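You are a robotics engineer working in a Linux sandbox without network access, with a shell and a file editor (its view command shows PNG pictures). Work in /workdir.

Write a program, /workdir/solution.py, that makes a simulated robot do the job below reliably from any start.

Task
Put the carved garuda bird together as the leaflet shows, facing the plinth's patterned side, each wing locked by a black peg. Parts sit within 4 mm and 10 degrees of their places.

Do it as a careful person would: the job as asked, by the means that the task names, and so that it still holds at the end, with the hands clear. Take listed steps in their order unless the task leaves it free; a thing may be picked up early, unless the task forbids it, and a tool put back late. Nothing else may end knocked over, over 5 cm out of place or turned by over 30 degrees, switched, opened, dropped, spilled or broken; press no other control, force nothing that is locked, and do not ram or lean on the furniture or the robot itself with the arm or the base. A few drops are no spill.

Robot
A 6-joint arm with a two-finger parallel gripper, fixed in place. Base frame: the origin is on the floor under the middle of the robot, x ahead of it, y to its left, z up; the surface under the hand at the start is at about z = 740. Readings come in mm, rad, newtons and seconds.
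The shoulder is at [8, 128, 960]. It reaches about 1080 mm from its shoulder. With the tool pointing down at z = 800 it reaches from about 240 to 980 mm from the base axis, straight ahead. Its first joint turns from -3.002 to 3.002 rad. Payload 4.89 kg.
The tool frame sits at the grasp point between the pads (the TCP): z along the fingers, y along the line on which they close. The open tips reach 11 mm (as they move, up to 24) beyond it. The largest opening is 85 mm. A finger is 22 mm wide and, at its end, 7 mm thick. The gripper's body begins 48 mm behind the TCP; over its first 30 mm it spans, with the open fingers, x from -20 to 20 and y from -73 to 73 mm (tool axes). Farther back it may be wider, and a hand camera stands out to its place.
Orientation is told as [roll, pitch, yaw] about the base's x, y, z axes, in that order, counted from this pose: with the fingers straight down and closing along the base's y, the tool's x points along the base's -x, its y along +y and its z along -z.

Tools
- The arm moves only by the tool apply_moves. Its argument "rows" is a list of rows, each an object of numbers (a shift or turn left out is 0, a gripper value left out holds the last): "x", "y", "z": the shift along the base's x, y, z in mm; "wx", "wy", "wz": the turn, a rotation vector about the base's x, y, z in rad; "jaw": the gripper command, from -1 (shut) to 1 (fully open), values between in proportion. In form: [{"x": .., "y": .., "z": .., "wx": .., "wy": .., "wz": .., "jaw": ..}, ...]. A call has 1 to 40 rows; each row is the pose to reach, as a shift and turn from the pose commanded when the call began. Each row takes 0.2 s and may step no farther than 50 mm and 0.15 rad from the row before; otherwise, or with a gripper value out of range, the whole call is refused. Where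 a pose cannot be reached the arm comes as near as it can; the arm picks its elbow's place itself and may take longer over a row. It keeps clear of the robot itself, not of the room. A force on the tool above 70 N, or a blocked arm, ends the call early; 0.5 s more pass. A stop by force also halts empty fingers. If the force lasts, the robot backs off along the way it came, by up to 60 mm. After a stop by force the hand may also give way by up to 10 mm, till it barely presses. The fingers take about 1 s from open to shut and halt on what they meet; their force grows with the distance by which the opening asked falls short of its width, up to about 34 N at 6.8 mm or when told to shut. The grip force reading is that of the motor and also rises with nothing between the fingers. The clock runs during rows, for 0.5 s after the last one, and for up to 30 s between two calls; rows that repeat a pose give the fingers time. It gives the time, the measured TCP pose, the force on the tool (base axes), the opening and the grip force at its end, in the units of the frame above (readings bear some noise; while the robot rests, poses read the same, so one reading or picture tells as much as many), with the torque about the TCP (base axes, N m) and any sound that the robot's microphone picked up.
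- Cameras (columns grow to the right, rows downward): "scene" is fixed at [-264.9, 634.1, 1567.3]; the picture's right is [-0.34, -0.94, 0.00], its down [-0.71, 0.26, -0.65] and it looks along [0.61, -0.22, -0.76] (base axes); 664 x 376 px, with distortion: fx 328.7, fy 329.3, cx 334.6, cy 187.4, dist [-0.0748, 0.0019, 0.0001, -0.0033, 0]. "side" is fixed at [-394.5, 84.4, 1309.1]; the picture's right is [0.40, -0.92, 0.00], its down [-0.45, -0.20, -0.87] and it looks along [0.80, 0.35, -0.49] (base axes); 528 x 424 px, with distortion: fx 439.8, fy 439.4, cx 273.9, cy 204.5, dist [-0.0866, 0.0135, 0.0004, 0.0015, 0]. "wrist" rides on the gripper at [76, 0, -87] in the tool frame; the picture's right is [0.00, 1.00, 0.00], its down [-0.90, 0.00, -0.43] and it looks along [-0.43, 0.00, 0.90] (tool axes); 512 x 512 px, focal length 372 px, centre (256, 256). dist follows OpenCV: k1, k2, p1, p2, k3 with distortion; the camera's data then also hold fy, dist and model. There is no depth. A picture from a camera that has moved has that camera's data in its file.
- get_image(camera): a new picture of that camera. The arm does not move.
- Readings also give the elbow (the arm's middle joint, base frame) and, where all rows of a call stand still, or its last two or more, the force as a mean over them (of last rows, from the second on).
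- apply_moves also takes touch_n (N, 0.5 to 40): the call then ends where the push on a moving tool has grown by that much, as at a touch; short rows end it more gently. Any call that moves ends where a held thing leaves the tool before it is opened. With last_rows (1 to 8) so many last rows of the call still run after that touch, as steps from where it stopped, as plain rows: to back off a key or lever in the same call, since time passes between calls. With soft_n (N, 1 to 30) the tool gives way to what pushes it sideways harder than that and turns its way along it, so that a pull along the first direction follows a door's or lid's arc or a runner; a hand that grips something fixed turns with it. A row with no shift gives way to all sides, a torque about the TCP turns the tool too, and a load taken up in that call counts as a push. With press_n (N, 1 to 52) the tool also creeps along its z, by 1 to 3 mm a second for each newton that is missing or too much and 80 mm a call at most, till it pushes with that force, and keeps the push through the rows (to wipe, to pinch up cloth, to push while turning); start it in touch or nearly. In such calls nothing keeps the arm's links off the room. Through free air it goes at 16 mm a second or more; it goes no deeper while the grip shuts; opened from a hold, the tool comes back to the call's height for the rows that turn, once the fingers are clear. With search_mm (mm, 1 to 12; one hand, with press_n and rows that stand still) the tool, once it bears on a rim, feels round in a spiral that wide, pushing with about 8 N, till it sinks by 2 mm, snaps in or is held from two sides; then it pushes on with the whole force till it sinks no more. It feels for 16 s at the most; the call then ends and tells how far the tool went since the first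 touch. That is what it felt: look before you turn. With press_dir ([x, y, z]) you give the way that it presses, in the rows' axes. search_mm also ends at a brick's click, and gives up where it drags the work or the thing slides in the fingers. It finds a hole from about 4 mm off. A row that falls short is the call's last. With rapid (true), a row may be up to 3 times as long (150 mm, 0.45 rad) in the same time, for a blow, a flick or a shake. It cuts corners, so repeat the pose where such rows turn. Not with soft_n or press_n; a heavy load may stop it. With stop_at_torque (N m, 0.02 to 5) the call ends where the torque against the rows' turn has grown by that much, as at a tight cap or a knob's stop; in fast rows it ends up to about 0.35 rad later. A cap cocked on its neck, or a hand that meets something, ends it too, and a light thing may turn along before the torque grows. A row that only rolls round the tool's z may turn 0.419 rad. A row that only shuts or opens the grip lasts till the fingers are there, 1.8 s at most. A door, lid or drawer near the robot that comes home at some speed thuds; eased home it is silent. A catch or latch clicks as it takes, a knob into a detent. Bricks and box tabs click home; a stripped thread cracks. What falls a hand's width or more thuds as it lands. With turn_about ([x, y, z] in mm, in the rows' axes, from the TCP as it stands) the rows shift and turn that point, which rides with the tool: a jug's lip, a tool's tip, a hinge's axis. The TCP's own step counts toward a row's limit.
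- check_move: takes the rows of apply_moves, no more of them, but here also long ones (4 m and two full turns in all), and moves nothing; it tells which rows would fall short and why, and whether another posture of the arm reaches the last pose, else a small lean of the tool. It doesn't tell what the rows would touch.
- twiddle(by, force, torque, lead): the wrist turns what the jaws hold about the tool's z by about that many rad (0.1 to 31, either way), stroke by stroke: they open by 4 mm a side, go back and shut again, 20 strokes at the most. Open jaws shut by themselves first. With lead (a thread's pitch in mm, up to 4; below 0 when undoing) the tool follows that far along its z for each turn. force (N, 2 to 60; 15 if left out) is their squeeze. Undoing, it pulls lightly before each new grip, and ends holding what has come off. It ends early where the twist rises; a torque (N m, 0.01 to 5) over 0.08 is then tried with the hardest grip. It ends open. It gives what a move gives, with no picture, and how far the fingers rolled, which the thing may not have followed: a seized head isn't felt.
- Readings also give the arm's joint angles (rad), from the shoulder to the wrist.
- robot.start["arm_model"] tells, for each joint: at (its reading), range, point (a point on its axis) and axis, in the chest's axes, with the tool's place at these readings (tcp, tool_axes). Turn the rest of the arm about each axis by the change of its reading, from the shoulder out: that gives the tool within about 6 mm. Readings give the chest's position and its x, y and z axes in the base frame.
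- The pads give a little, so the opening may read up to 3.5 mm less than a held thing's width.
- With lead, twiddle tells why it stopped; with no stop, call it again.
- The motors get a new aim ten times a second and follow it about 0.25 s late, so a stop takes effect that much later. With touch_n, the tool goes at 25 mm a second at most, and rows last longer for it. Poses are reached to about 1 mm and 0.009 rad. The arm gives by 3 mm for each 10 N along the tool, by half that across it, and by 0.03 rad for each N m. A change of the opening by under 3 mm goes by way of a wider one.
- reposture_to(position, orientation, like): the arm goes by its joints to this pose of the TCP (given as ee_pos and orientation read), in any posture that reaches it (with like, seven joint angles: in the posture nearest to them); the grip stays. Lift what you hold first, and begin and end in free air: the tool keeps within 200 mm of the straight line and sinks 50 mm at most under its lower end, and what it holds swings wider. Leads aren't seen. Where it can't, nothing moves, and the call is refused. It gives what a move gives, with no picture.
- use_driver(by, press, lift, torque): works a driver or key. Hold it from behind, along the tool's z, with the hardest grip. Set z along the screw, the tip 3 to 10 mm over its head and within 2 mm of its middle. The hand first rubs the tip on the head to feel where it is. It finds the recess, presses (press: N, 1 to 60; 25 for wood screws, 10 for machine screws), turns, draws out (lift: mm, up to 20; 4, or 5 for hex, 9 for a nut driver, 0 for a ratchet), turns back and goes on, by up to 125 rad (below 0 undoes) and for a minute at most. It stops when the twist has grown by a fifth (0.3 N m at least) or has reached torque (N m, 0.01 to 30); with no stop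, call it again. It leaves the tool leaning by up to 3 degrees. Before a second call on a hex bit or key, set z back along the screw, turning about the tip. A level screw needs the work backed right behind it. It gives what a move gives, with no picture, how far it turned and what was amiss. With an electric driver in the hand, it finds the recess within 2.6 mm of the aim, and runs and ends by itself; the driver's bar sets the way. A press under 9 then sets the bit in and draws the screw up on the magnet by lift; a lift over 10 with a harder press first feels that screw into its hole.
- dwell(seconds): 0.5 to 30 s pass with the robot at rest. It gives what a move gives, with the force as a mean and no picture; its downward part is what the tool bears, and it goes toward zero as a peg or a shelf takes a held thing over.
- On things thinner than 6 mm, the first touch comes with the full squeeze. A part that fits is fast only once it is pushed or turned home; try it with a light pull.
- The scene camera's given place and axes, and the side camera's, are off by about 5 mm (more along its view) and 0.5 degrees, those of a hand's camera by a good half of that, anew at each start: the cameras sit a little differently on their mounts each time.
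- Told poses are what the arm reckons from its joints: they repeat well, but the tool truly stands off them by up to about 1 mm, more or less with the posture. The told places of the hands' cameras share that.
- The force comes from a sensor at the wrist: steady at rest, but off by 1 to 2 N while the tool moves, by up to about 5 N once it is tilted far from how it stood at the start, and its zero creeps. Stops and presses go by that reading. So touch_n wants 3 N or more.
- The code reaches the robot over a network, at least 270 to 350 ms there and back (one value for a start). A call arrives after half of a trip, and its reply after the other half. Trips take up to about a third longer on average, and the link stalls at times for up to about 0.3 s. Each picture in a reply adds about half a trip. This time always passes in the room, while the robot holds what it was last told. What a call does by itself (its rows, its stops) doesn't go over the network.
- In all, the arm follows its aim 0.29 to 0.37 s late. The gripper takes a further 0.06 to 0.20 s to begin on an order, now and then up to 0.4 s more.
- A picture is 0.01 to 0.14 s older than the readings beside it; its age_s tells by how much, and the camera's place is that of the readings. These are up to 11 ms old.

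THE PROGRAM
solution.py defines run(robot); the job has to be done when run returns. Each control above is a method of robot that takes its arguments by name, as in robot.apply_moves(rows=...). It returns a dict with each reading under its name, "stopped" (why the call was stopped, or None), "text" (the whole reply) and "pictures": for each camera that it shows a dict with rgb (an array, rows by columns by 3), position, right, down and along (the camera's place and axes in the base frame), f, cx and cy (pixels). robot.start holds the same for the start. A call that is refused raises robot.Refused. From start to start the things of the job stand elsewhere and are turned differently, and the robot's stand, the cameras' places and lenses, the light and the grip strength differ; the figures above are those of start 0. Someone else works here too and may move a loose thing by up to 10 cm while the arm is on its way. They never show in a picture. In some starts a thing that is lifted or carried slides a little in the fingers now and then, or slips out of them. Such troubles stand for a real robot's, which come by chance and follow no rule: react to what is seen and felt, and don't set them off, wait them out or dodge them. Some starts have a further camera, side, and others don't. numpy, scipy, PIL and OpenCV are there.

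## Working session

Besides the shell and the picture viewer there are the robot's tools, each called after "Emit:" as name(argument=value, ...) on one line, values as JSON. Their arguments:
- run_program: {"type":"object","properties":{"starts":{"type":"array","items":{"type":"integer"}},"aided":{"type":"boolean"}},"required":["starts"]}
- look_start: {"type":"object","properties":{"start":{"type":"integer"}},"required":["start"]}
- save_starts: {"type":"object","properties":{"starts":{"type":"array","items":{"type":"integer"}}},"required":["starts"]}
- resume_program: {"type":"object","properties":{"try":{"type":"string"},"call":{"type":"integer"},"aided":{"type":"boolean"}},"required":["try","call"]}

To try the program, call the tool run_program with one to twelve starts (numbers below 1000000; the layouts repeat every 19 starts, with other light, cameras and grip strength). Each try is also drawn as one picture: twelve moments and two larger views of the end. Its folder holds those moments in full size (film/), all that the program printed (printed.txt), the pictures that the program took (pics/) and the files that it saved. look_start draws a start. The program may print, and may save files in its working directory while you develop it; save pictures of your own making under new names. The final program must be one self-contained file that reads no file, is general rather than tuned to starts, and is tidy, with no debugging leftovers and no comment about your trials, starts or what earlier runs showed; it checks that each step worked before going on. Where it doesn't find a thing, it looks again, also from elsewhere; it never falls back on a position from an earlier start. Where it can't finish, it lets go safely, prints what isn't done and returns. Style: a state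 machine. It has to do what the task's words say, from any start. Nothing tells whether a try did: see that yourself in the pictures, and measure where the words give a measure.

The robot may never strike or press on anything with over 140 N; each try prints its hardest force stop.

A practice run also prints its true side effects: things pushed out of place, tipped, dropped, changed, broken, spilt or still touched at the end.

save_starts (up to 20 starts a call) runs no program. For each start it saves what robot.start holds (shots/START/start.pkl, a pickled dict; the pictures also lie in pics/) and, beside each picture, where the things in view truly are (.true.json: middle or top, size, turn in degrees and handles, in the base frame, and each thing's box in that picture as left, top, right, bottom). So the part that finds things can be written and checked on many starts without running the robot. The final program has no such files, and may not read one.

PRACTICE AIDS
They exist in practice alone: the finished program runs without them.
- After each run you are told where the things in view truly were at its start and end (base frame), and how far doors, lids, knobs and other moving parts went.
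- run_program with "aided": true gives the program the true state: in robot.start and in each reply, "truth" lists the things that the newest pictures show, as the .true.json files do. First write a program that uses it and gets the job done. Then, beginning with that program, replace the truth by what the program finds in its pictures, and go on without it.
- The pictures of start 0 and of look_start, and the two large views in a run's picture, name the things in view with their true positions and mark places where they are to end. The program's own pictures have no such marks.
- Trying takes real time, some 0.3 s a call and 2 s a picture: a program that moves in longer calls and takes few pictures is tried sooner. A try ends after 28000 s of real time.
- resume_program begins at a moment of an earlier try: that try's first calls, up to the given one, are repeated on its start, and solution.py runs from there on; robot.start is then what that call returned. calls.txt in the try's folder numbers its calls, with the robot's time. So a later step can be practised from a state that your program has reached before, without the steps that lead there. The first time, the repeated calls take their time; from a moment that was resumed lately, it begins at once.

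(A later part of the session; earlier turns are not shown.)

```bash
cd /workdir && cat src/f*.py src/g*.py
```

```text
# ----------------------------------------------------------------------------
# Finding things: a coarse search by colours, then a close fit to edges.
# ----------------------------------------------------------------------------

LEAST_LIKENESS = 0.55


class Guess:
    """A thing's expected pose, and how far it may be off in the axes of some frame."""

    def __init__(self, thing, mm=10.0, degrees=20.0, frame=None):
        self.thing = thing
        self.frame = shift(*thing.centre) if frame is None else frame
        self.spread = np.r_[np.broadcast_to(mm, 3), np.broadcast_to(degrees, 3) * DEG]
        self.axes = np.kron(np.eye(2), self.frame[:3, :3])

    def moved(self, change):
        motion = shift(*change[:3]) @ turn(change[3:])
        return self.thing.at(self.frame @ motion @ inverse(self.frame) @ self.thing.pose)


def standing(thing, mm=10.0, degrees=20.0):
    """The guess that a thing stands upright, on the table or in its holder."""
    frame = upright(thing.centre, yaw_of(thing.pose)) @ shift(*-thing.shape.centre)
    frame[2, 3] = TABLE_Z + HEIGHT_IN_HOLDER.get(thing.kind, 0)
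    return Guess(thing.at(frame), (mm, mm, 0.1), (0.05, 0.05, degrees), frame)


def evidence(outline, reach):
    """An outline's offsets and weights. Its errors go together, so a long one counts no more."""
    offsets, sure = outline.measure(reach)
    return offsets, sure * 25 / (25 + sure.sum())


def robust_step(rates, offsets, sure, scale, change, spread):
    """The step that brings edges onto the picture's, heeding neither strays nor wild moves."""
    step = np.zeros(len(change))
    for _ in range(5):
        weights = sure / (1 + ((offsets - rates @ step) / scale) ** 2)
        matrix = rates.T @ (rates * weights[:, None]) + np.diag(spread ** -2.0)
        step = np.linalg.solve(matrix, rates.T @ (weights * offsets) - change / spread ** 2)
    return step


def fit(guess, backdrops, reaches=(7, 5, 3, 2)):
    """The thing, moved from the guess till its outline lies on the pictures' edges."""
    change = np.zeros(6)
    for reach in reaches:
        outlines = [Outline(guess.moved(change), backdrop) for backdrop in backdrops]
        pivot = apply(guess.frame, change[:3])
        rates = np.vstack([outline.rates(pivot) for outline in outlines]) @ guess.axes
        offsets, sure = np.hstack([evidence(outline, reach) for outline in outlines])
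        change += robust_step(rates, offsets, sure, reach / 3, change, guess.spread)
    return guess.moved(change)


def likeness(thing, backdrops):
    """From 0 to 1, how well the pictures show both the thing's colours and its edges."""
    points, normals, colours, _ = thing.shape.skin(1500)
    points, normals = apply(thing.pose, points), normals @ thing.pose[:3, :3].T
    suits, found = [], []
    for backdrop in backdrops:
        view = backdrop.view
        index, seen = backdrop.plus(thing).shows(view.local(points), 2.0)
        seen &= (unit(view.eye - points) * normals).sum(1) > 0.3
        suits.extend(view.suits(index, colours)[seen])
        outline = Outline(thing, backdrop)
        offsets, sure = outline.measure(3)
        found.extend((sure / (1 + (offsets / 2) ** 2))[outline.inside != outline.outside])
    return np.sqrt(sum(suits) / (len(suits) + 5) * sum(found) / (len(found) + 3))


def best_fit(guesses, backdrops, enough=1.0):
    """The best of the fits from some guesses and its likeness, or the first that is good enough."""
    best, most = None, -1.0
    for guess in guesses:
        thing = fit(guess, backdrops)
        merit = likeness(thing, backdrops)
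        if merit > most:
            best, most = thing, merit
        if most > enough:
            break
    return best, most


def gains(shape, rotations, centres, backdrops, count):
    """For many poses of a shape: the area, in square mm, that it explains in the pictures."""
    points, normals, colours, area = shape.skin(count)
    points, normals = (points - shape.centre).astype(np.float32), normals.astype(np.float32)
    total = np.zeros(len(centres))
    for backdrop in backdrops:
        view = backdrop.view
        turns = (np.swapaxes(rotations, 1, 2) @ view.pose[:3, :3]).astype(np.float32)
        middles = view.local(centres).astype(np.float32)
        index, seen = backdrop.shows(points @ turns + middles[:, None])
        facing = np.maximum(-np.einsum('nij,nj->ni', turns, unit(middles)) @ normals.T, 0)
        total += (backdrop.surplus(index, colours) * seen * facing).sum(1)
    return total * area


def likely_spots(shape, backdrops, spots, count):
    """The few of these spots where the pictures show most of a shape's colours unexplained."""
    colours = shape.skin(1500)[2]
    total, seen_in = np.zeros(len(spots)), np.full(len(spots), 0.7)
    for backdrop in backdrops:
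        view = backdrop.view
        index, seen = backdrop.shows(view.local(spots))
        if not seen.any():
            continue
        size = int(0.8 * shape.radius * view.focal / np.median(view.local(spots[seen])[:, 2]))
        for colour in set(colours) - {HOLE, PATTERN, WHITE}:
            spare = ramp(backdrop.surplus(np.arange(len(view.maps)), colour), 0.4, 0.9)
            spare = cv2.blur(cv2.blur(spare.reshape(view.height, -1), (size, size)), (size, size))
            total += np.sqrt(np.mean(colours == colour) * np.abs(spare.take(index))) * seen
        seen_in += seen
    merit, chosen = total / seen_in, []
    while len(chosen) < count and merit.max() > 0.03:
        chosen.append(spots[merit.argmax()])
        merit[np.linalg.norm((spots - chosen[-1])[:, :2], axis=1) < 0.8 * shape.radius] = 0
    return chosen


@functools.cache
def trial_rotations(level):
    """Rotations spread over all ways to lie, or over all ways to stand level."""
    ups = [EZ] if level else [up for up in itertools.product((-1, 0, 1), repeat=3) if any(up)]
    return np.array([(turn(yaw * DEG * EZ) @ turn(turn_onto(unit(up), EZ)))[:3, :3]
                     for up in ups for yaw in range(0, 360, 15)])


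def climb(kind, rotations, centres, backdrops, sizes, count):
    """Better many poses at once by ever smaller random steps; gives them best first."""
    shape, random, tries = SHAPES[kind], np.random.default_rng(0), 16
    free = np.array([1, 1, 0, 0, 0, 1]) if kind in FURNITURE else np.ones(6)
    for size in sizes:
        steps = random.normal(size=(len(centres), tries, 6)) * size * free
        steps *= random.random(steps.shape) < 0.6
        steps[:, 0] = 0
        steps = steps.reshape(-1, 6)
        rotations = Rotation.from_rotvec(steps[:, 3:]).as_matrix() @ np.repeat(rotations, tries, 0)
        centres = np.repeat(centres, tries, 0) + steps[:, :3] * shape.radius / 2
        lowest = (rotations[:, 2] @ (shape.vertices - shape.centre).T).min(1)
        centres[:, 2] = np.maximum(centres[:, 2], TABLE_Z - 1 - lowest)
        merit = gains(shape, rotations, centres, backdrops, count)
        best = merit.reshape(-1, tries).argmax(1) + np.arange(0, len(merit), tries)
        best = best[np.argsort(-merit[best])]
        rotations, centres = rotations[best], centres[best]
    return rotations, centres


def rough_poses(kind, backdrops, spot):
    """A few things of a kind near a spot, in the poses that suit the pictures' colours best."""
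    shape = SHAPES[kind]
    rotations = trial_rotations(kind in FURNITURE)
    centres = np.tile(spot, (len(rotations), 1))
    best = np.argsort(-gains(shape, rotations, centres, backdrops, 150))[:48]
    rotations, centres = climb(kind, rotations[best], centres[best], backdrops, [0.25] * 5, 150)
    rotations, centres = climb(kind, rotations[:12], centres[:12], backdrops,
                               np.geomspace(0.2, 0.02, 12), 400)
    return [Thing(kind, pose(rotation, centre) @ shift(*-shape.centre))
            for rotation, centre in zip(rotations, centres)]


def gain_of(thing, backdrops):
    return gains(thing.shape, thing.pose[None, :3, :3], thing.centre[None], backdrops, 1500)[0]


HALF_TURNS = [np.pi * axis for axis in (EX, EY, EZ)]
LOOK_ALIKE_TURNS = {'plinth': [np.pi * EZ], 'leg holder': [np.pi * EZ],
                    'wing holder': [np.pi * EZ], 'body': HALF_TURNS,
                    'leg': [angle * DEG * EZ for angle in (-25, 25)],
                    'neck': [angle * DEG * EZ for angle in (18, 36, 54, 72)],
                    'crest': [angle * DEG * EY for angle in (-80, -40, 40, 80)],
                    'head': [angle * DEG * EY for angle in (-30, 30, 180)]}


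def settle(thing, backdrops):
    """Fit a thing freely; if it then stands upright, fit it as standing."""
    if thing.kind in FURNITURE:
        return fit(standing(thing), backdrops, (12, 7, 5, 3))
    thing = fit(Guess(thing), backdrops)
    guess = standing(thing)
    if tilt_of(thing.pose) < 6 * DEG and length(guess.thing.centre - thing.centre) < 2.5:
        thing = fit(guess, backdrops, (3, 2))
    return thing


def best_look_alike(thing, backdrops):
    """Of a pose and those that are easily taken for it, the one that fits best."""
    turns = [np.zeros(3), *LOOK_ALIKE_TURNS.get(thing.kind, ())]
    fits = [settle(thing.at(thing.pose @ turn(vector, thing.shape.centre)), backdrops)
            for vector in turns]
    return max(fits, key=lambda other: likeness(other, backdrops))


def showing(backdrops, point, count=4):
    """The backdrops whose views have a point nearest to their middles."""
    inside = [backdrop for backdrop in backdrops if backdrop.view.index(backdrop.view.project(point))]
    return sorted(inside, key=lambda backdrop: -unit(backdrop.view.local(point))[2])[:count]


def search(kind, backdrops, places, hints=()):
    """The thing of a kind, over one of these places or like one of the hints, that explains most."""
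    shape = SHAPES[kind]
    heights = [shape.centre[2]] if kind in FURNITURE else np.arange(5, 30 + shape.radius, 10)
    spots = likely_spots(shape, backdrops, np.vstack([places + z * EZ for z in heights]), 4)
    rough = []
    for thing in [*hints, *[rough_poses(kind, showing(backdrops, spot), spot)[0] for spot in spots]]:
        near = showing(backdrops, thing.centre)
        rough.append((gain_of(thing, near) / (len(near) + 0.5), thing, near))
    best, most = None, 0.04 * shape.radius ** 2 * LEAST_LIKENESS ** 3
    for gain, thing, near in sorted(rough, key=lambda entry: -entry[0]):
        if gain > most:
            thing = best_look_alike(thing, near)
            merit = likeness(thing, near)
            if merit > (0.4 if kind in FURNITURE else LEAST_LIKENESS) and gain * merit ** 3 > most:
                best, most = thing, gain * merit ** 3
    return best


class HeldPart(Thing):
    """A part in the tool's frame, followed by the edges that it showed when it was gripped."""

    # A slide: mm down, across and between the pads; degrees about their normal and its own axis.
    FINE_STEPS = np.array(list(itertools.product((0, -1, 1), repeat=5))) * (0.4, 0.4, 0.3, 0.8, 4)

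    def __init__(self, part, point, backdrop):
        view = backdrop.view
        super().__init__(part.kind, inverse(view.tool) @ part.pose)
        self.pinch, self.up = apply(self.pose, point), view.tool[2, :3]

        depth, grain = backdrop.plus(part).depth, view.grain()
        depth[depth >= backdrop.depth] = 1e4
        depth = np.where(depth < 1e4, depth, cv2.erode(depth, None))
        clearness = np.linalg.norm(grain, axis=-1) * (depth < 1e4)
        rows, columns = np.nonzero(clearness > 0.4)
        best = np.argsort((0.7 * grain[..., 0] - clearness)[rows, columns])[:900]
        rows, columns = rows[best], columns[best]
        rays = np.c_[(np.c_[columns, rows] - view.middle) / view.focal, np.ones(len(rows))]

        # The shape's own outline stands in for what a holder hides.
        outline = Outline(part, Canvas(view, []), 2.0)
        x, y = outline.normals.T
        weights = np.where(backdrop.shows(view.local(outline.points), 1.0)[1], 1.5, 6.0)
        self.marks = apply(inverse(part.pose),
                           np.vstack([apply(view.pose, rays * depth[rows, columns, None]), outline.points]))
        self.grain = np.vstack([grain[rows, columns], np.c_[x * x - y * y, 2 * x * y] * weights[:, None]])
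        self.grain *= 0.65 - 0.35 * unit(self.grain)[:, :1]

    def track(self, backdrop):
        """Find how the part has slid since it was last seen; gives how well it matches then."""
        def motions(slides):
            turns = Rotation.from_rotvec(slides[:, 3:4] * DEG * EY) * Rotation.from_rotvec(slides[:, 4:] * spin)
            return turns.as_matrix(), self.pinch + slides[:, :3] @ np.array([down, across, EY])

        def merits(slides):
            rotations, positions = motions(slides)
            local = (marks @ (np.swapaxes(rotations, 1, 2) @ camera[:3, :3].T).astype(np.float32)
                     + apply(camera, positions)[:, None].astype(np.float32))
            found = cv2.remap(grain, view.pixels(local).astype(np.float32), None, cv2.INTER_LINEAR)
            return (found.reshape(len(slides), -1) @ wanted.ravel()
                    - 0.02 * np.linalg.norm(slides / (6, 6, 2, 10, 10), axis=1)
                    - 0.02 * (slides[:, 1] / (0.5 + swing * np.abs(slides[:, 0]))) ** 2)

        view = backdrop.view
        camera, grain = inverse(view.pose) @ view.tool, view.grain()
        down = -unit((self.up + view.tool[2, :3]) * (1, 0, 1))
        across, spin = np.cross(EY, down), self.pose[:3, 2] * DEG * (self.kind in TWISTING)
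        swing = 0.1 + abs(self.up @ across)
        seen = backdrop.shows(apply(camera @ self.pose, self.marks), 1.0)[1]
        if seen.sum() < 30:
            return 0.0
        marks = (apply(self.pose, self.marks[seen]) - self.pinch).astype(np.float32)
        wanted = (self.grain[seen] / np.linalg.norm(self.grain[seen], axis=1).sum()).astype(np.float32)
        slides = np.array([(far, aside, 0, angle, twist) for far in np.arange(-1.8, 13, 0.6)
                           for aside in np.arange(-4, 4.1, 0.8) if abs(aside) < 0.7 + swing * abs(far)
                           for angle in np.arange(-24, 24.1, 1.2)
                           for twist in ((0, -12, 12) if spin.any() else (0,))])
        best = slides[np.concatenate([merits(some) for some in np.array_split(slides, 30)]).argmax()]
        for size in (1, 1, 0.5, 0.5, 0.25, 0.25):
            slides = best + self.FINE_STEPS * size
            best = slides[merits(slides).argmax()]
        (rotation,), (position,) = motions(best[None])
        self.pose, self.up = pose(rotation, position) @ shift(*-self.pinch) @ self.pose, view.tool[2, :3]
        return merits(best[None])[0]


# ----------------------------------------------------------------------------
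# Free space, and ways through it.
# ----------------------------------------------------------------------------

CARRY_HEIGHT = TABLE_Z + 110


def line(start, end, step):
    """Poses from just after the start to the end, near enough to each other to be rows."""
    count = max(length((end - start)[:3, 3]) / step, length(turn_between(start, end)) / 0.14)
    count = int(np.ceil(count - 1e-6))
    return [blend(start, end, k / count) for k in range(1, count + 1)]


def sweep(start, end, straightness, step):
    """Poses that turn as the joints would turn, on a more or less straight way."""
    first, last = joints_for(start), joints_for(end)
    if first is None or last is None:
        return None
    count = int(max(length((end - start)[:3, 3]) / step, np.abs(last - first).max() / 0.12)) + 1
    poses = [start]
    for share in np.arange(1, count + 1) / count:
        frame = arm_frames(first + share * (last - first))[3]
        frame[:3, 3] += straightness * (blend(start, end, share) - frame)[:3, 3]
        poses += line(poses[-1], frame, step)
    return poses[1:]


def raised(frame, height):
    return shift(z=max(0.0, height - frame[2, 3])) @ frame


def ascent(start, height, step):
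    """Poses from a start up to a height, out from the base where the joints need that."""
    outward = unit((start[:3, 3] - BASE) * (1, 1, 0))
    poses, aside = [start], 0
    for frame in line(start, raised(start, height), step):
        aside += next((more for more in range(0, 50, 10)
                       if joints_for(shift(*outward * (aside + more - 10)) @ frame) is not None), 0)
        poses += line(poses[-1], shift(*outward * aside) @ frame, step)
    return poses


class Space:
    """The room that some things on the table leave to the arm."""

    def __init__(self, table, things, floor=TABLE_Z + 20):
        self.floor = floor
        nothing = np.zeros((0, 3))
        self.fine = np.vstack([nothing, *[t.cloud for t in things if t.kind != 'leaflet']])
        self.coarse = np.vstack([STAND.cloud, *[t.cloud for t in things if t.kind == 'leaflet']])
        self.boards = [t for t in things if t.kind in FURNITURE]
        self.sparse = np.vstack([self.fine[::12], self.coarse[::3]])
        # Walls may stand anywhere beyond the table and the robot's own place.
        room = np.vstack([table.vertices, ring(480, 0, *BASE[:2])])[:, :2]
        self.walls = ConvexHull(room).equations

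    def to_walls(self, points):
        return -(points[:, :2] @ self.walls[:, :2].T + self.walls[:, 2]).max()

    def reaches(self, tool, margin=15.0):
        """Whether the arm gets to a pose, clear of the room, the things and itself."""
        joints = joints_for(tool)
        if joints is None:
            return False
        links = arm_links(joints)
        wrist = links[4:].reshape(-1, 3)
        hand = hand_at(tool, WIDE_OPEN).vertices
        return margin < min(self.to_walls(wrist) - 45, wrist[:, 2].min() - TABLE_Z - 45,
                            distance_to_lines(hand, links[:3]) - 65,
                            distance_to_lines(wrist, links[:3]) - 110,
                            distance_to_lines(hand, links[3:4]) - 45,
                            distance_to_lines(self.sparse, links[3:]) - 45)

    def clearance(self, thing, within=25.0):
        corners = thing.vertices
        return min(thing.distance(self.fine, within), thing.distance(self.coarse, within + 10) - 10,
                   *[board.distance(corners, within) for board in self.boards])

    def passes(self, poses, load, margin, height=TABLE_Z):
        """Whether the things that ride on the tool stay clear all along some poses."""
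        for tool in poses:
            for thing in load:
                thing = thing.at(tool @ thing.pose)
                if thing.vertices[:, 2].min() < height or self.clearance(thing, margin) < margin - 1e-6:
                    return False
        return all(self.reaches(tool, 5.0) for tool in poses)

    def in_the_open(self, tool, load):
        """A pose, backed along the fingers if that brings it out from under something."""
        for distance in range(0, 181, 20):
            backed = tool @ shift(z=-distance)
            if distance and not self.passes([backed], load, 1.0):
                break
            if self.passes([shift(z=up) @ backed for up in (10, 25, 45, 70, 100)], load, 1.0):
                return backed
        return tool

    def ways(self, start, end, load, step):
        """Clear ways from one pose to another, up, across and down, the straightest first."""
        out, into = self.in_the_open(start, load), self.in_the_open(end, load)
        floor = max(self.floor, CARRY_HEIGHT * (length((into - out)[:2, 3]) > 150))
        for straightness in (1.0, 0.5, 0.0):
            for height in np.arange(min(out[2, 3], into[2, 3]), TABLE_Z + 480, 20):
                up, down = ascent(out, height, step), ascent(into, height, step)[::-1]
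                across = sweep(up[-1], down[0], straightness, step)
                if across and self.passes([up[-1], *across], load, 18.0, floor):
                    up, down = line(start, out, step) + up[1:], down[1:] + line(into, end, step)
                    if self.passes(up + down, load, 1.0):
                        yield up + across + down
                    break


def vantage(target, distance, azimuth, elevation):
    """The tool's pose from which the camera looks at a point, with the fingers above it."""
    along = heading(azimuth) * np.cos(elevation) - EZ * np.sin(elevation)
    right = heading(azimuth + np.pi / 2)
    camera = pose(np.c_[right, np.cross(along, right), along], target - along * distance)
    return camera @ inverse(CAMERA_MOUNT)


def effort(start, end):
    """Roughly how long it takes to go between two poses that are both in reach."""
    first, last = joints_for(start), joints_for(end)
    return 0.0 if first is None else np.abs(last - first) @ (2, 2, 1, 0.5, 1, 1)
```

```bash
cd /workdir && cat src/h*.py src/i*.py
```

```text
# ----------------------------------------------------------------------------
# Grasps that suit both where a part lies and where it is to go.
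# ----------------------------------------------------------------------------

# Where a part can be pinched: the middle, the line of closing (None for any line across
# a round part), the width, and how much worse than the best pinch that is.
PINCHES = {
    'leg': [((0, 0, 57), None, 22, 0), ((0, 0, 73), None, 8, 4)],
    'body': [((0, 0, 32), EX, 56, 0), ((0, 0, 20), EX, 56, 2),
             *[((x, y, 28), EZ, 56, 2) for x, y in ((0, -25), (0, 25), (-14, 0), (14, 0),
                                                    (-10, -23), (10, -23), (-10, 23), (10, 23))]],
    'wing': [((48, 0, 14), EY, 7, 0), ((65, 0, 30), EY, 7, 1), ((85, 0, 35), EY, 7, 2),
             ((100, 0, 62), EY, 7, 4), ((33, 0, 7), (-0.34, 0, 0.94), 48, 4),
             ((82, 0, 32), (-0.67, 0, 0.74), 68, 5), ((20, 0, 2), EZ, 36, 6)],
    'peg': [((0, 0, 37.5), None, 12, 0), ((0, 0, 16), None, 5, 5), ((0, 0, 23.5), EZ, 47, 7)],
    'tail': [((0, 0, 62), EY, 7, 0), ((0, 0, 80), EY, 7, 1), ((0, 0, 97), EY, 7, 3),
             ((0, 0, 74), EX, 75, 4), ((0, 0, 7), EX, 16, 7)],
    'neck': [((0, 0, 37), None, 20, 0), ((0, 0, 18), None, 25, 3), ((0, 0, 28), EZ, 56, 7)],
    'head': [((0, 0, 16), EX, 34, 0), ((0, -10, 14), EY, 60, 3), ((0, 0, 16), EZ, 32, 3)],
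    'crest': [((0, 0, 28), EY, 7, 0), ((0, 0, 28), EX, 42, 4), ((0, 0, 5), EX, 14, 6),
              ((0, 0, 22.5), EZ, 45, 7)]}

# Where on the pad the pinch lies: across it, back from its tip, and how much worse that is.
PAD_SPOTS = [(0, 14, 0), (0, 9, 0.2), (0, 6, 0.5), (0, 4, 1), (0, 2.2, 3),
             *[(side * x, back, cost) for side in SIDES
               for x, back, cost in ((5, 4, 1.2), (7.7, 3.3, 1.5), (9.5, 1.5, 5))]]
APPROACH = 45.0
STAND_OFF = 25.0
LOOSE_DEPTH = {'peg': 12.0}
OVERHANGING = ('tail', 'neck', 'crest')


class Grasp:
    """The tool's pose in a part's frame, with what it takes to come and go."""

    def __init__(self, frame, point, width, cost):
        self.frame, self.point, self.width, self.cost = frame, point, width, cost
        self.opening, self.lift, self.skew = WIDE_OPEN, 0.0, 0.0

    def on(self, part):
        """The tool's pose to grip a part with; if that is skew, the fingers turn the part square."""
        return part.pose @ self.frame @ turn(self.skew * EZ)


class Plan:
    """A grasp, and where and how far to open it again: at a place, or on the table."""

    def __init__(self, grasp, goal, opening, place=None, short=0.0):
        self.grasp, self.goal, self.opening = copy.copy(grasp), goal, opening
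        self.place, self.short = place, short

    def halt(self):
        """The part's pose at the end of the carry, a little before its goal."""
        if self.place:
            return self.place.drawn_out(self.goal, self.place.depth + STAND_OFF)
        return shift(z=STAND_OFF) @ self.goal


def lean_cost(tool):
    return (np.arccos(np.clip(-tool[2, 2], -1, 1)) / (45 * DEG)) ** 2


def blindness(grasp, place):
    """How much worse a grasp is because the fingers or the part itself hide its tenon."""
    camera = grasp.frame @ CAMERA_MOUNT
    tip, pinch = apply(inverse(camera), [place.tip, grasp.point])
    slant = np.arccos(unit(place.tip - camera[:3, 3]) @ place.way)
    return (8 * ramp(tip[1] / tip[2] - pinch[1] / pinch[2], -0.08, 0.05)
            + 3 * ramp(slant, 47 * DEG, 30 * DEG) * (place.kind in OVERHANGING))


def above_table(tool, opening):
    return (hand_shape(opening).vertices @ tool[2, :3]).min() + tool[2, 3] - TABLE_Z


def closing_lines(part, axis):
    if axis is not None:
        return [side * unit(axis) for side in SIDES]
    if abs(part.pose[2, 2]) > 0.94:
        return [heading(angle * DEG) for angle in range(0, 360, 30)]
    level = unit(np.cross(part.pose[2, :3], EZ))
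    return [side * apply(turn(angle * DEG * EZ), level) for side in SIDES for angle in (0, -20, 20)]


def grasps_of(part):
    """The grasps that keep the hand above the table, the best first."""
    grasps, sunk = [], max(0.0, TABLE_Z - part.vertices[:, 2].min())
    for point, axis, width, cost in PINCHES[part.kind]:
        for closing in closing_lines(part, axis):
            across = unit(np.cross(closing, -EZ if abs(closing[2]) < 0.6 else EY))
            pinch = pose(np.c_[across, closing, np.cross(across, closing)], point)
            for angle, (x, back, extra) in itertools.product(range(0, 360, 15), PAD_SPOTS):
                frame = pinch @ turn(angle * DEG * EY) @ shift(-x, 0, back - finger_tip(width))
                tool = part.pose @ frame
                if tool[2, 2] < 0 and above_table(tool, width) + sunk > 0.7:
                    price = cost + extra + lean_cost(tool) + 3 * abs(tool[2, 1])
                    grasps.append(Grasp(frame, np.array(point, float), width, price))
    return sorted(grasps, key=lambda grasp: grasp.cost)


def room_to_open(part, grasp, space, extras, skew=0.0):
    """The first opening with which the hand can come and go, and its clearance; or None."""
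    tool = part.pose @ grasp.frame @ turn(skew * EZ)
    backed = [tool @ shift(z=-distance) for distance in (0, 12, 27, APPROACH)]
    if not (space.reaches(tool) and space.reaches(backed[-1])):
        return None
    clearance = space.clearance(hand_at(tool, grasp.width), 6.0)
    for extra in extras if clearance > 0.6 else ():
        opening = min(WIDE_OPEN, grasp.width + extra)
        hands = [hand_at(frame, opening) for frame in backed]
        least = min(space.clearance(hand, clearance) for hand in hands)
        if (least > min(clearance - 0.1, extra / 5)
                and all(hand.distance(part.cloud, 2) > 1 for hand in hands)):
            return opening, least
    return None


def takes(part, grasp, space):
    """The clearance with which a grasp can take a part where it lies, or None."""
    grasp.skew = next((skew for skew in np.array([0, -3.5, 3.5, -7, 7]) * DEG
                       if joints_for(part.pose @ grasp.frame @ turn(skew * EZ)) is not None), 0.0)
    tool, shut = grasp.on(part), [hand_at(np.eye(4), grasp.width)]
    room = (hand_at(part.pose @ grasp.frame, grasp.width + 2).distance(part.cloud, 1) > 0
            and room_to_open(part, grasp, space, (24, 14, 8, 4), grasp.skew))
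    lifts = room and list(itertools.takewhile(
        lambda lift: space.passes([shift(z=lift) @ tool], shut, 0.6), (5, 12, 25)))
    if not lifts:
        return None
    grasp.opening, grasp.lift = room[0], lifts[-1]
    return room[1]


def leaves(part, grasp, place, goal, space):
    """A plan to fit a part at a place with a grasp, and its clearance; or None."""
    for short in np.arange(0, LOOSE_DEPTH.get(part.kind, 0) + 1, 3):
        frame = place.drawn_out(goal, short)
        room = (above_table(frame @ grasp.frame, grasp.width) > 5
                and room_to_open(part.at(frame), grasp, space, (16, 10, 6)))
        way_in = [place.drawn_out(goal, out) @ grasp.frame
                  for out in np.linspace(short, place.depth + STAND_OFF, 5)]
        if room and space.passes(way_in, [hand_at(np.eye(4), grasp.width)], 1.0):
            return Plan(grasp, goal, room[0], place, short), room[1]
    return None


def fitting_plans(part, goals, space, lean, most=60):
    """Plans that fit a part at one of some places with at most this lean, the best first."""
    options = []
    for grasp, (place, poses) in itertools.product(grasps_of(part), goals.items()):
        if ((place.tip - grasp.point) @ place.way > place.depth
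                and -(poses[0] @ grasp.frame)[2, 2] > np.cos(lean)):
            cost = grasp.cost + blindness(grasp, place) + lean_cost(poses[0] @ grasp.frame)
            options += [(cost, grasp, place, goal) for goal in poses]
    plans, taken = [], functools.cache(lambda grasp: takes(part, grasp, space))
    for cost, grasp, place, goal in sorted(options, key=lambda option: option[0]):
        if len(plans) >= most or (len(plans) >= 6 and cost > min(price for price, _ in plans)):
            break
        found = taken(grasp) and leaves(part, grasp, place, goal, space)
        if found:
            plan, clearance = found
            roll = max(abs(joints_for(tool)[5])
                       for tool in (grasp.on(part), place.drawn_out(goal, plan.short) @ grasp.frame))
            plans.append((cost + 2 / taken(grasp) + 3 / clearance + plan.short / 10
                          + 6 / plan.opening + (roll / 2.7) ** 8 + 15 * abs(grasp.skew), plan))
    return [plan for _, plan in sorted(plans, key=lambda entry: entry[0])]


@functools.cache
def rests(kind):
    """The poses in which a part stays put on a table at the origin, the most upright first."""
    shape, found = SHAPES[kind], []
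    corners = shape.vertices - shape.skin(1500)[0].mean(0)
    planes = ConvexHull(corners).equations
    for plane in planes[np.argsort(-planes[:, 3])]:
        frame = turn(turn_onto(plane[:3], -EZ))
        rocked = (apply(frame, corners) @ unit(ring(0.12, -1, count=8)).T).max(0)
        if rocked.min() > -plane[3] and all(other[2, :3] @ frame[2, :3] < 0.8 for other in found):
            frame = frame @ shift(*-shape.centre)
            found.append(shift(z=-apply(frame, shape.vertices)[:, 2].min()) @ frame)
    return sorted(found, key=tilt_of)


def resting_plans(part, space, spots):
    """A few plans for each way to set a part down for a new grasp."""
    grasps = [grasp for grasp in grasps_of(part) if takes(part, grasp, space)]
    chosen = []
    for rest in rests(part.kind):
        drops = {grasp: max(0, 0.5 - above_table(shift(z=TABLE_Z) @ rest @ grasp.frame, grasp.width))
                 for grasp in grasps}
        level = sorted((grasp for grasp in grasps if drops[grasp] < 4),
                       key=lambda grasp: grasp.cost + lean_cost(rest @ grasp.frame) + 2 * drops[grasp])
        plans = []
        for grasp, spot, yaw in itertools.product(level[:12], spots, range(0, 360, 45)):
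            goal = upright(spot + drops[grasp] * EZ, yaw * DEG) @ rest
            room = len(plans) < 8 and room_to_open(part.at(goal), grasp, space, (16, 10, 6))
            plans += [Plan(grasp, goal, room[0])] if room else []
        plans.sort(key=lambda plan: effort(plan.grasp.on(part), plan.goal @ plan.grasp.frame))
        chosen += plans[::2]
    return chosen


def shoves(part, space, handiness):
    """Ways to push a part out of a tight spot with shut fingers: the tool's first and last pose."""
    others = space.clearance(part.at(shift(z=2) @ part.pose), 0.0)
    slides = []
    for way in map(heading, np.arange(0, 360, 10) * DEG):
        slides += list(itertools.takewhile(
            lambda slide: space.clearance(part.at(shift(*slide + 2 * EZ) @ part.pose), 0.0) > others - 3,
            np.outer((15, 30, 45, 60), way)))[1::2]
    slides = np.reshape(slides, (-1, 3))
    slides = slides[np.argsort(-handiness(part, part.centre + slides))]
    turns = [turn(lean * DEG * heading(side * DEG)) @ turn(roll * DEG * EZ) @ DOWN
             for lean in (0, 20, 40, 60, 75) for side in range(0, 360 if lean else 1, 30)
             for roll in range(0, 360, 90)]
    fingers, bottom = [hand_at(np.eye(4), 0)], max(TABLE_Z, part.vertices[:, 2].min())
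    for slide, frame, aside in itertools.product(slides[:24:2], turns, (0, -7, 7, -12, 12)):
        way = unit(slide)
        tool = (upright(part.centre + aside * np.cross(EZ, way), np.arctan2(way[1], way[0]))
                @ frame @ shift(z=-finger_tip(0)))
        tool = shift(z=bottom + 1.5 - TABLE_Z - above_table(tool, 0)) @ tool
        if hand_at(tool, 0).distance(part.cloud, 1) < -1 and space.passes([tool], fingers, 1.0):
            start = next(frame for frame in (shift(*-way * back) @ tool for back in itertools.count(10, 4))
                         if hand_at(frame, 0).distance(part.cloud, 4) > 3)
            end = shift(*slide) @ start
            if space.passes(line(start @ shift(z=-APPROACH), start, 12) + line(start, end, 8), fingers, 1.0):
                yield start, end


# ----------------------------------------------------------------------------
# Driving the arm.
# ----------------------------------------------------------------------------

class Mishap(Exception):
    """A step went otherwise than planned."""


class Dropped(Mishap):
    """The held part has left the fingers."""


class Arm:
    """Moves the tool through poses in the base frame, and takes pictures."""

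    def __init__(self, robot):
        self.robot, self.reading = robot, robot.start
        self.mount, self.bias = CAMERA_MOUNT, np.zeros(6)
        self.held, self.casts = None, []
        self.aim = self.tool

    @property
    def tool(self):
        """The measured pose, made to agree with the camera's."""
        axes = pose(Rotation.from_euler('xyz', self.reading['orientation']).as_matrix())
        return shift(*self.reading['ee_pos'] + self.bias[:3]) @ turn(self.bias[3:]) @ axes @ DOWN

    @property
    def opening(self):
        return float(np.clip(self.reading['width'], 0, WIDE_OPEN))

    @property
    def load(self):
        """The hand and what it holds, in the tool's frame."""
        return [hand_at(np.eye(4), self.opening)] + ([self.held] if self.held else [])

    def look(self, touching=False):
        picture = self.robot.get_image(camera='wrist')['pictures']['wrist']
        self.casts.append(colour_cast(picture['rgb']))
        view = View(picture, self.opening, self.mount, np.median(self.casts, axis=0))
        self.bias += 0.2 * np.r_[(view.tool - self.tool)[:3, 3], turn_between(self.tool, view.tool)]
        if not touching:
            self.aim = blend(self.aim, view.tool, 0.6)
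        return view

    def rows(self, poses, opening=None):
        """The rows for some poses; a turn goes on past half a circle rather than jump back."""
        jaw = {} if opening is None else {'jaw': float(2 * opening / WIDE_OPEN - 1)}
        rows, turned = [], np.zeros(3)
        for frame in poses:
            short = turn_between(self.aim, frame)
            turned = short if length(short - turned) < np.pi else short - 2 * np.pi * unit(short)
            numbers = np.r_[(frame - self.aim)[:3, 3], turned].tolist()
            rows.append(dict(zip(('x', 'y', 'z', 'wx', 'wy', 'wz'), numbers), **jaw))
        return rows

    def can_follow(self, poses):
        picks = np.unique(np.linspace(0, len(poses) - 1, 40).round().astype(int))
        try:
            reply = self.robot.check_move(rows=self.rows([poses[k] for k in picks]))
        except self.robot.Refused:
            return False
        return 'would fall short' not in reply

    def follow(self, poses, opening=None, touch=None):
        """Go through the poses; False if a touch of so many newtons ended that early."""
        limits = {} if touch is None else {'touch_n': touch}
        for first in range(0, len(poses), 40):
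            batch = poses[first:first + 40]
            try:
                self.reading = self.robot.apply_moves(rows=self.rows(batch, opening), **limits)
            except self.robot.Refused as refusal:
                raise Mishap(f'a move was refused: {refusal}') from refusal
            stopped = self.reading['stopped']
            astray = (length((self.tool - batch[-1])[:3, 3]) > 3
                      or length(turn_between(self.tool, batch[-1])) > 0.03)
            self.aim = self.tool if stopped or 'out of reach' in self.reading['text'] else batch[-1]
            if self.held and ('left the tool' in (stopped or '') or self.opening < 2):
                raise Dropped(f'the {self.held.kind} slipped out of the fingers')
            if touch and (stopped or astray):
                return False
            if stopped or astray:
                raise Mishap(stopped or 'the arm fell short of its aim')
        return True

    def eased(self, poses):
        """The poses with a short last step, which lets the arm end just on its aim."""
        before = ([self.aim] + poses)[-2]
        distance = length((poses[-1] - before)[:3, 3])
        share = 1 - 3 / distance if distance > 6 else 0.5
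        return poses[:-1] + [blend(before, poses[-1], share), poses[-1]]

    def go(self, end, step=12.0):
        self.follow(self.eased(line(self.aim, end, step) or [end]))

    def feel(self, end, step, force):
        """Go straight toward a pose; False if something was in the way."""
        return self.follow(line(self.aim, end, step), touch=force)

    def travel(self, end, space, opening=None):
        """Go to a pose by a clear way; False if there is none."""
        load = self.load + ([] if opening is None else [hand_at(np.eye(4), opening)])
        for way in space.ways(self.aim, end, load, 30 if self.held else 45):
            if self.can_follow(way):
                return self.follow(self.eased(way), opening)
        return False

    def grip(self, opening):
        """Move the fingers, after easing off any push by the arm."""
        if length((self.tool - self.aim)[:3, 3]) > 1.5:
            self.follow([self.tool], touch=20)
        self.follow([self.aim], opening)
```

```bash
cd /workdir && cat src/j*.py src/k*.py
```

```text
# ----------------------------------------------------------------------------
# What is known of the table and the things on it.
# ----------------------------------------------------------------------------

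class TableMap:
    """Which cells of the table's plane have been seen, and which of them are table."""

    CELL = 10.0

    def __init__(self):
        steps = np.arange(-1200, 1201, self.CELL)
        self.cells = np.stack(np.meshgrid(BASE[0] + steps, BASE[1] + steps, [TABLE_Z]), -1)[:, :, 0]
        self.radius = np.linalg.norm((self.cells - BASE)[..., :2], axis=-1)
        self.seen, self.blue = np.zeros((2, *self.radius.shape))

    def add(self, view):
        """Enter a view; gives the mask of the cells that it shows."""
        index, seen = Canvas(view, []).shows(view.local(self.cells))
        seen &= np.linalg.norm(self.cells - view.eye, axis=-1) < 700
        self.seen += seen
        self.blue += seen * (view.suits(index, BLUE) > 0.7)
        return seen

    def top(self):
        """The mask of the table's top, as far as it is known."""
        blue = ndimage.binary_opening((self.blue > 0.3 * self.seen) & (self.radius > 170), iterations=2)
        labels, count = ndimage.label(ndimage.binary_dilation(blue, iterations=3))
        if not count:
            raise Mishap('the table is not in view')
        blue &= labels == np.bincount(labels[blue]).argmax()
        corners = cv2.convexHull(cv2.findNonZero(blue.astype(np.uint8)))
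        return cv2.fillConvexPoly(np.zeros(blue.shape, np.uint8), corners, 1) > 0

    def table(self):
        cells = self.cells[self.top()]
        return Thing('table', np.eye(4), Shape([Solid(np.vstack([cells, cells - 20 * EZ]), BLUE)]))

    def wanted_spots(self, seen_lately, here):
        """Spots from above which much more of the table would be seen, the best first."""
        top = self.top()
        beyond = ndimage.binary_dilation(top, iterations=15) & (self.seen == 0)
        wanted = (top * ramp(seen_lately, 2.4, 0) + beyond) * (self.radius < 1050)
        merit = ndimage.uniform_filter(wanted, 48)[::6, ::6].ravel()
        spots = self.cells[::6, ::6].reshape(-1, 3)
        order = np.argsort(-merit / (1500 + np.linalg.norm(spots - here, axis=1)))
        return spots[order[(merit[order] > 0.08) & (self.radius[::6, ::6].ravel()[order] > 420)]]


class Scene:
    """The table, the loose things on it, and the bird as far as it is built."""

    def __init__(self):
        self.table = None
        self.loose, self.lost = [], []
        self.bird = {}

    def things(self, *but):
        return [thing for thing in (*self.bird.values(), *self.loose) if thing not in but]

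    def space(self, *but):
        return Space(self.table, self.things(*but))

    def backdrops(self, views, *but, also=()):
        return [Canvas(view, [self.table, *self.things(*but), *also]) for view in views]

    def places(self, around=None, reach=150.0, spacing=6.0):
        """A grid of points on the table, all of it or around a point."""
        top = self.table.shape.solids[0]
        axes = [np.arange(top.low[k], top.high[k], spacing) for k in (0, 1)]
        points = np.stack(np.meshgrid(*axes, [TABLE_Z - 10]), -1).reshape(-1, 3)
        if around is not None:
            points = points[np.linalg.norm((points - around)[:, :2], axis=1) < reach]
        return points[top.distance(points) < 0] + 10 * EZ

    def handiness(self, part, spots):
        """How good some spots are for a part: in easy reach, and with room all round."""
        spots, edges = spots[:, :2], ConvexHull(self.table.vertices[:, :2]).equations
        others = np.vstack([thing.cloud for thing in self.things(part)])
        room = KDTree(others[others[:, 2] > TABLE_Z + 5, :2]).query(spots)[0]
        high = KDTree(others[others[:, 2] > min(TABLE_Z + 70, others[:, 2].max() - 1), :2]).query(spots)[0]
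        margin = -(spots @ edges[:, :2].T + edges[:, 2]).max(1)
        return (np.minimum(np.minimum(room, 2 * margin - 60), part.shape.radius + 70)
                + np.minimum(high, 150) / 3 - np.abs(np.linalg.norm(spots - BASE[:2], axis=1) - 560) / 8)

    def free_spots(self, part, count=3):
        """Handy spots at which to set a part down."""
        spots = self.places(spacing=20.0)[:, :2]
        merit = self.handiness(part, spots) - np.linalg.norm(spots - part.centre[:2], axis=1) / 40
        chosen = []
        for _ in range(count):
            chosen.append(np.r_[spots[merit.argmax()], TABLE_Z])
            merit[np.linalg.norm(spots - chosen[-1][:2], axis=1) < 120] = -np.inf
        return chosen

    def missing(self, kinds):
        known = collections.Counter(thing.kind for thing in self.things())
        return list((collections.Counter(kinds) - known).elements())

    def in_slots(self, kind):
        """Parts of a kind as they would stand in those slots of the holders that seem empty."""
        parts = [Thing(kind, holder.pose @ upright((x, y, HEIGHT_IN_HOLDER[kind]), yaw))
                 for holder in self.loose for name, x, y, yaw in SLOTS.get(holder.kind, ()) if name == kind]
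        return [part for part in parts
                if all(length(part.centre - other.centre) > 20 for other in self.loose)]

    def discover(self, kinds, views, around=None, reach=150.0):
        """Search the views for those of some things that are not yet known."""
        backdrops, places = self.backdrops(views), self.places(around, reach)
        perches = [thing.cloud[thing.cloud[:, 2] > thing.cloud[:, 2].max() - 3][::8]
                   for name, thing in self.bird.items() if name in ('plinth', 'body')]
        for kind in self.missing(kinds):
            thing = search(kind, backdrops, places if kind in FURNITURE else np.vstack([places, *perches]),
                           self.in_slots(kind))
            if thing:
                backdrops = [backdrop.plus(thing) for backdrop in backdrops]
                if kind == 'plinth':
                    self.bird[kind] = thing
                else:
                    self.loose.append(thing)

    def add(self, place, thing):
        self.bird[place.name] = thing
        self.bird = {name: self.bird[name] for name in ('plinth', *PLACES) if name in self.bird}

    def remove(self, thing):
        self.loose = [other for other in self.loose if other is not thing]
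        self.bird = {name: other for name, other in self.bird.items() if other is not thing}

    def lose(self, thing):
        self.remove(thing)
        self.lost.append(thing)

    def take_off(self, name):
        """Note that a part has come off the bird, with what sat on it."""
        self.lost.append(self.bird.pop(name))
        for place in PLACES.values():
            if place.parent == name and place.name in self.bird:
                self.take_off(place.name)

    def move(self, name, thing):
        """Note a new pose of a part of the bird; what sits on that part goes along."""
        motion = thing.pose @ inverse(self.bird[name].pose)
        self.bird[name] = thing
        for child, part in self.bird.items():
            if child in PLACES and PLACES[child].parent == name:
                self.move(child, part.at(motion @ part.pose))

    def ideal(self, name):
        """Where a part sits if every joint is true."""
        if name == 'plinth':
            return self.bird[name].pose
        return self.ideal(PLACES[name].parent) @ PLACES[name].seat

    def seat(self, place, gap=0.0):
        return place.drawn_out(self.bird[place.parent].pose @ place.seat, gap)

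    def goal(self, place):
        """Where a part is to go: into its parent as that stands, as true as the play allows."""
        seat = self.seat(place)
        error = turn_between(seat, self.ideal(place.name))
        error *= min(0.7, 1.5 * DEG / (length(error) + 1e-9))
        return turn(error, apply(place.drawn_out(seat, place.depth), place.tip)) @ seat

    def misfit(self, place, thing):
        return place.misfit(thing.pose, self.seat(place))

    def gap(self, place):
        return self.misfit(place, self.bird[place.name])[0]

    def is_home(self, place):
        if place.name not in self.bird:
            return False
        gap, beside, angle = self.misfit(place, self.bird[place.name])
        return gap < 1.5 and beside < 3 and angle < 8 * DEG


# ----------------------------------------------------------------------------
# Looking: the pictures that keep the scene true.
# ----------------------------------------------------------------------------

SURVEY_HEIGHT = TABLE_Z + 350
GOOD_LIKENESS = 0.65
SEATED_LIKENESS = 0.45
GONE_LIKENESS = 0.3

# How far each part may sit off its seat through the play in its joint, in mm and degrees.
PLAY = collections.defaultdict(lambda: ((0.25, 0.25, 0.2), (1.5, 1.5, 3)),
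                               leg=((0.25, 0.25, 0.2), (0.5, 0.5, 3)),
                               body=((1.5, 1.5, 0.2), (0.5, 0.5, 2)),
                               wing=((0.7, 0.3, 0.3), (2, 2, 2)),
                               peg=((0.2, 0.2, 0.3), (0.7, 0.7, 0.1)))


def true_mount(plinth, backdrops):
    """Where the camera sits on the hand, judged by views of the plinth from all sides."""
    guess = Guess(plinth, (10, 10, 0.3), (0.1, 0.1, 5))
    spread = np.r_[guess.spread, 4, 4, 4, 0.01, 0.01, 0.01]
    change = np.zeros(12)
    for reach in (16, 10, 6, 4, 3, 2):
        thing, rates, measures = guess.moved(change[:6]), [], []
        for backdrop in backdrops(CAMERA_MOUNT @ shift(*change[6:9]) @ turn(change[9:])):
            view, outline = backdrop.view, Outline(thing, backdrop, 5.0)
            rates.append(np.c_[outline.rates(thing.centre),
                               -outline.rates(view.eye) @ np.kron(np.eye(2), view.pose[:3, :3])])
            measures.append(evidence(outline, reach))
        change += robust_step(np.vstack(rates), *np.hstack(measures), reach / 3, change, spread)
    return CAMERA_MOUNT @ shift(*change[6:9]) @ turn(change[9:]), guess.moved(change[:6])


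def hidden(point, eye, things):
    ray = point + unit(eye - point) * np.arange(9, length(eye - point), 2.0)[:, None]
    return any(thing.distance(ray, 1) < 0 for thing in things)


def in_sight(thing, backdrop, share=0.6):
    return backdrop.shows(backdrop.view.local(thing.cloud))[1].mean() > share


def nudged(thing, mm, degrees):
    """The guess that a thing rests as it did, but shifted and turned a little."""
    if thing.kind in FURNITURE:
        return standing(thing, mm, degrees)
    return Guess(thing, (mm, mm, mm / 8), (degrees / 8, degrees / 8, degrees))


def swayed(guess, shifts):
    """A guess, and the same shifted by each of some vectors."""
    mm, degrees = guess.spread[:3], guess.spread[3:] / DEG
    return [guess] + [Guess(guess.thing.at(shift(*vector) @ guess.thing.pose), mm, degrees,
                            shift(*vector) @ guess.frame) for vector in shifts]


class Lookout:
    """Takes pictures with the hand's camera, and keeps the scene true to them."""

    def __init__(self, arm, scene):
        self.arm, self.scene = arm, scene
        self.chart = TableMap()

    def view_of(self, target, distance, elevation, space, screens=(), sides=(), apart=55):
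        """A view of a point, from the nearest side that is well apart from some other sides."""
        options = []
        for azimuth, steeper, farther in itertools.product(np.arange(0, 360, 15) * DEG,
                                                           (0, 12, 25), (1, 1.3, 1.8)):
            tool = vantage(target, distance * farther, azimuth, (elevation + steeper) * DEG)
            if joints_for(tool) is not None:
                crowding = sum(max(0, apart - abs(wrap(azimuth - side)) / DEG) for side in sides)
                options.append((effort(self.arm.aim, tool) + steeper / 8 + 6 * farther + crowding / 6,
                                tool))
        clear = (tool for _, tool in sorted(options, key=lambda option: option[0])
                 if space.reaches(tool)
                 and space.passes([tool], [hand_at(np.eye(4), WIDE_OPEN)], 20, space.floor)
                 and not hidden(target, apply(tool, CAMERA_MOUNT[:3, 3]), screens))
        for tool in itertools.islice(clear, 0, 16, 2):
            if self.arm.travel(tool, space, WIDE_OPEN):
                return self.arm.look()
        return None

    def views_of(self, target, distance, elevations, screens=(), shunned=(), apart=55):
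        space, views = self.scene.space(), []
        for elevation in elevations:
            sides = [*shunned, *[np.arctan2(*view.pose[1::-1, 0]) - np.pi / 2 for view in views]]
            view = self.view_of(target, distance, elevation, space, screens, sides, apart)
            views += [view] if view else []
        if not views and not screens:
            raise Mishap('there is no room to look from')
        return views or self.views_of(target, distance, elevations, (), shunned, apart)

    def survey(self):
        """Views of the whole table from above everything that stands on it."""
        self.arm.follow(self.arm.eased(ascent(self.arm.aim, SURVEY_HEIGHT, 40)))
        views, view, seen = [], self.arm.look(), 0
        while view and len(views) < 20:
            views.append(view)
            seen = seen + self.chart.add(view)
            self.scene.table = self.chart.table()
            space = Space(self.scene.table, [], SURVEY_HEIGHT - 65)
            spots = [spot for spot in self.chart.wanted_spots(seen, view.eye)
                     if all(unit(other.local(spot))[2] < 0.95 for other in views)]
            fresh = (self.view_of(spot, 450, 80, space) for spot in spots[:40:2])
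            view = next(filter(None, fresh), None)
        return views

    def calibrate(self, views, others=()):
        """Measure the camera's place on the hand, and put the views right; gives the likeness."""
        def backdrops(mount):
            for view in (*views, *others):
                view.pose = view.tool @ mount
            return self.scene.backdrops(showing_plinth, plinth)

        plinth = self.scene.bird['plinth']
        showing_plinth = [view for view in views if view.index(view.project(plinth.centre))]
        self.arm.mount, fitted = true_mount(plinth, backdrops)
        corrected = backdrops(self.arm.mount)
        self.scene.bird['plinth'] = best_look_alike(fitted, corrected)
        return likeness(self.scene.bird['plinth'], corrected)

    def review(self, views, *but):
        """Fit the loose things that are in sight anew, and note those that have gone."""
        scene = self.scene
        for thing in [thing for thing in scene.loose if thing not in but]:
            near = [view for view in views if view.index(view.project(thing.centre))
                    and length(view.eye - thing.centre) < 520]
            backdrops = [backdrop for backdrop in scene.backdrops(near[-4:], thing)
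                         if in_sight(thing, backdrop)]
            if backdrops:
                fitted, merit = best_fit([nudged(thing, 4, 6)], backdrops)
                if merit > LEAST_LIKENESS:
                    thing.pose = fitted.pose
                elif merit < GONE_LIKENESS:
                    scene.lose(thing)

    def locate(self, part):
        """Measure a loose part from close by."""
        scene = self.scene
        views = self.views_of(part.centre, 140 + part.shape.radius, (38, 60, 38), scene.things(part))
        self.review(views, part)
        backdrops = scene.backdrops(views, part)
        fits = [best_look_alike(thing, backdrops)
                for thing in (part, rough_poses(part.kind, backdrops, part.centre)[0])]
        merits = [likeness(thing, backdrops) for thing in fits]
        if max(merits) < LEAST_LIKENESS:
            scene.lose(part)
            raise Mishap(f'the {part.kind} is not where it was')
        part.pose = fits[np.argmax(merits)].pose

    def search_near(self, point, elevations):
        """Look round a point of the table for whatever is missing."""
        views = self.views_of(np.r_[point[:2], TABLE_Z + 10], 330, elevations, apart=80)
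        self.review(views)
        self.find_fitted(views)
        self.scene.discover(FURNITURE + PARTS, views, point, 260)

    def find_fitted(self, views):
        """See whether parts that are missing sit in their places after all."""
        scene = self.scene
        for name, place in PLACES.items():
            if name not in scene.bird and place.parent in scene.bird and place.kind in scene.missing(PARTS):
                seated, merit = self.find_seated(place, views)
                if merit > LEAST_LIKENESS:
                    scene.add(place, seated)

    def find_bird(self):
        """Find the plinth anew, with all that stands on it."""
        scene, centre = self.scene, self.scene.bird['plinth'].centre
        views = self.views_of(centre, 400, (75, 55, 55))
        plinth = search('plinth', scene.backdrops(views, *scene.bird.values()), scene.places(centre))
        if not plinth:
            raise Mishap('the plinth is not to be seen')
        scene.move('plinth', plinth)

    def check_bird(self, target, fresh=None):
        """Measure how a freshly fitted part sits, and note which of the others have gone."""
        scene = self.scene
        for _ in range(2):
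            frame = scene.bird['plinth'].pose
            screens = [thing for name, thing in scene.bird.items()
                       if thing.kind in ('wing', 'tail') and name != fresh]
            views = self.views_of(apply(frame, target), 200, (33, 42), screens,
                                  yaw_of(frame) + np.array([0, np.pi]))
            merits = self.track_bird(views)
            if merits['plinth'] > LEAST_LIKENESS:
                break
            self.find_bird()
        else:
            raise Mishap('the plinth is not where it was')
        for name, place in PLACES.items():
            thing = scene.bird.get(name)
            if not thing or (name != fresh and merits[name] > GONE_LIKENESS):
                continue
            if any(in_sight(thing, backdrop, 0.2) for backdrop in scene.backdrops(views, thing)):
                scene.bird[name], merit = self.find_seated(place, views)
                if merit < SEATED_LIKENESS:
                    scene.take_off(name)
        self.review(views)

    def track_bird(self, views, also=(), sways=()):
        """Fit the plinth, then each part within the play of its joint; gives their likenesses."""
        scene, merits = self.scene, {}
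        for name in scene.bird:
            thing = scene.bird[name]
            if name == 'plinth':
                guess = standing(thing, 3, 2)
            else:
                place = PLACES[name]
                seat = scene.seat(place, 0 if scene.is_home(place) else scene.gap(place))
                guess = Guess(thing.at(seat), *PLAY[thing.kind], seat)
            fitted, merits[name] = best_fit(swayed(guess, sways if name in ('plinth', 'body') else ()),
                                            scene.backdrops(views, thing, also=also))
            scene.move(name, fitted if merits[name] > GONE_LIKENESS else guess.thing)
        return merits

    def find_seated(self, place, views):
        """The part in a place, however far in it is, and its likeness."""
        mm, degrees = PLAY[place.kind]
        seats = [self.scene.seat(place, gap) for gap in np.arange(0, place.depth, 4)]
        return best_fit([Guess(Thing(place.kind, seat), mm + 3 * np.abs(place.way),
                               np.multiply(degrees, 2), seat) for seat in seats],
                        self.scene.backdrops(views, self.scene.bird.get(place.name)))

    def note_held(self, part, grasp):
        """See how a part sits in the fingers that have just shut on it."""
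        backdrops = self.scene.backdrops([self.arm.look(touching=True)])
        pinch = pose(backdrops[0].view.tool[:3, :3], apply(part.pose, grasp.point))
        part = fit(Guess(part, (0.5, 0.7, 0.1), (0.3, 0.1, 2), pinch), backdrops)
        self.arm.held = HeldPart(part, grasp.point, backdrops[0])
```

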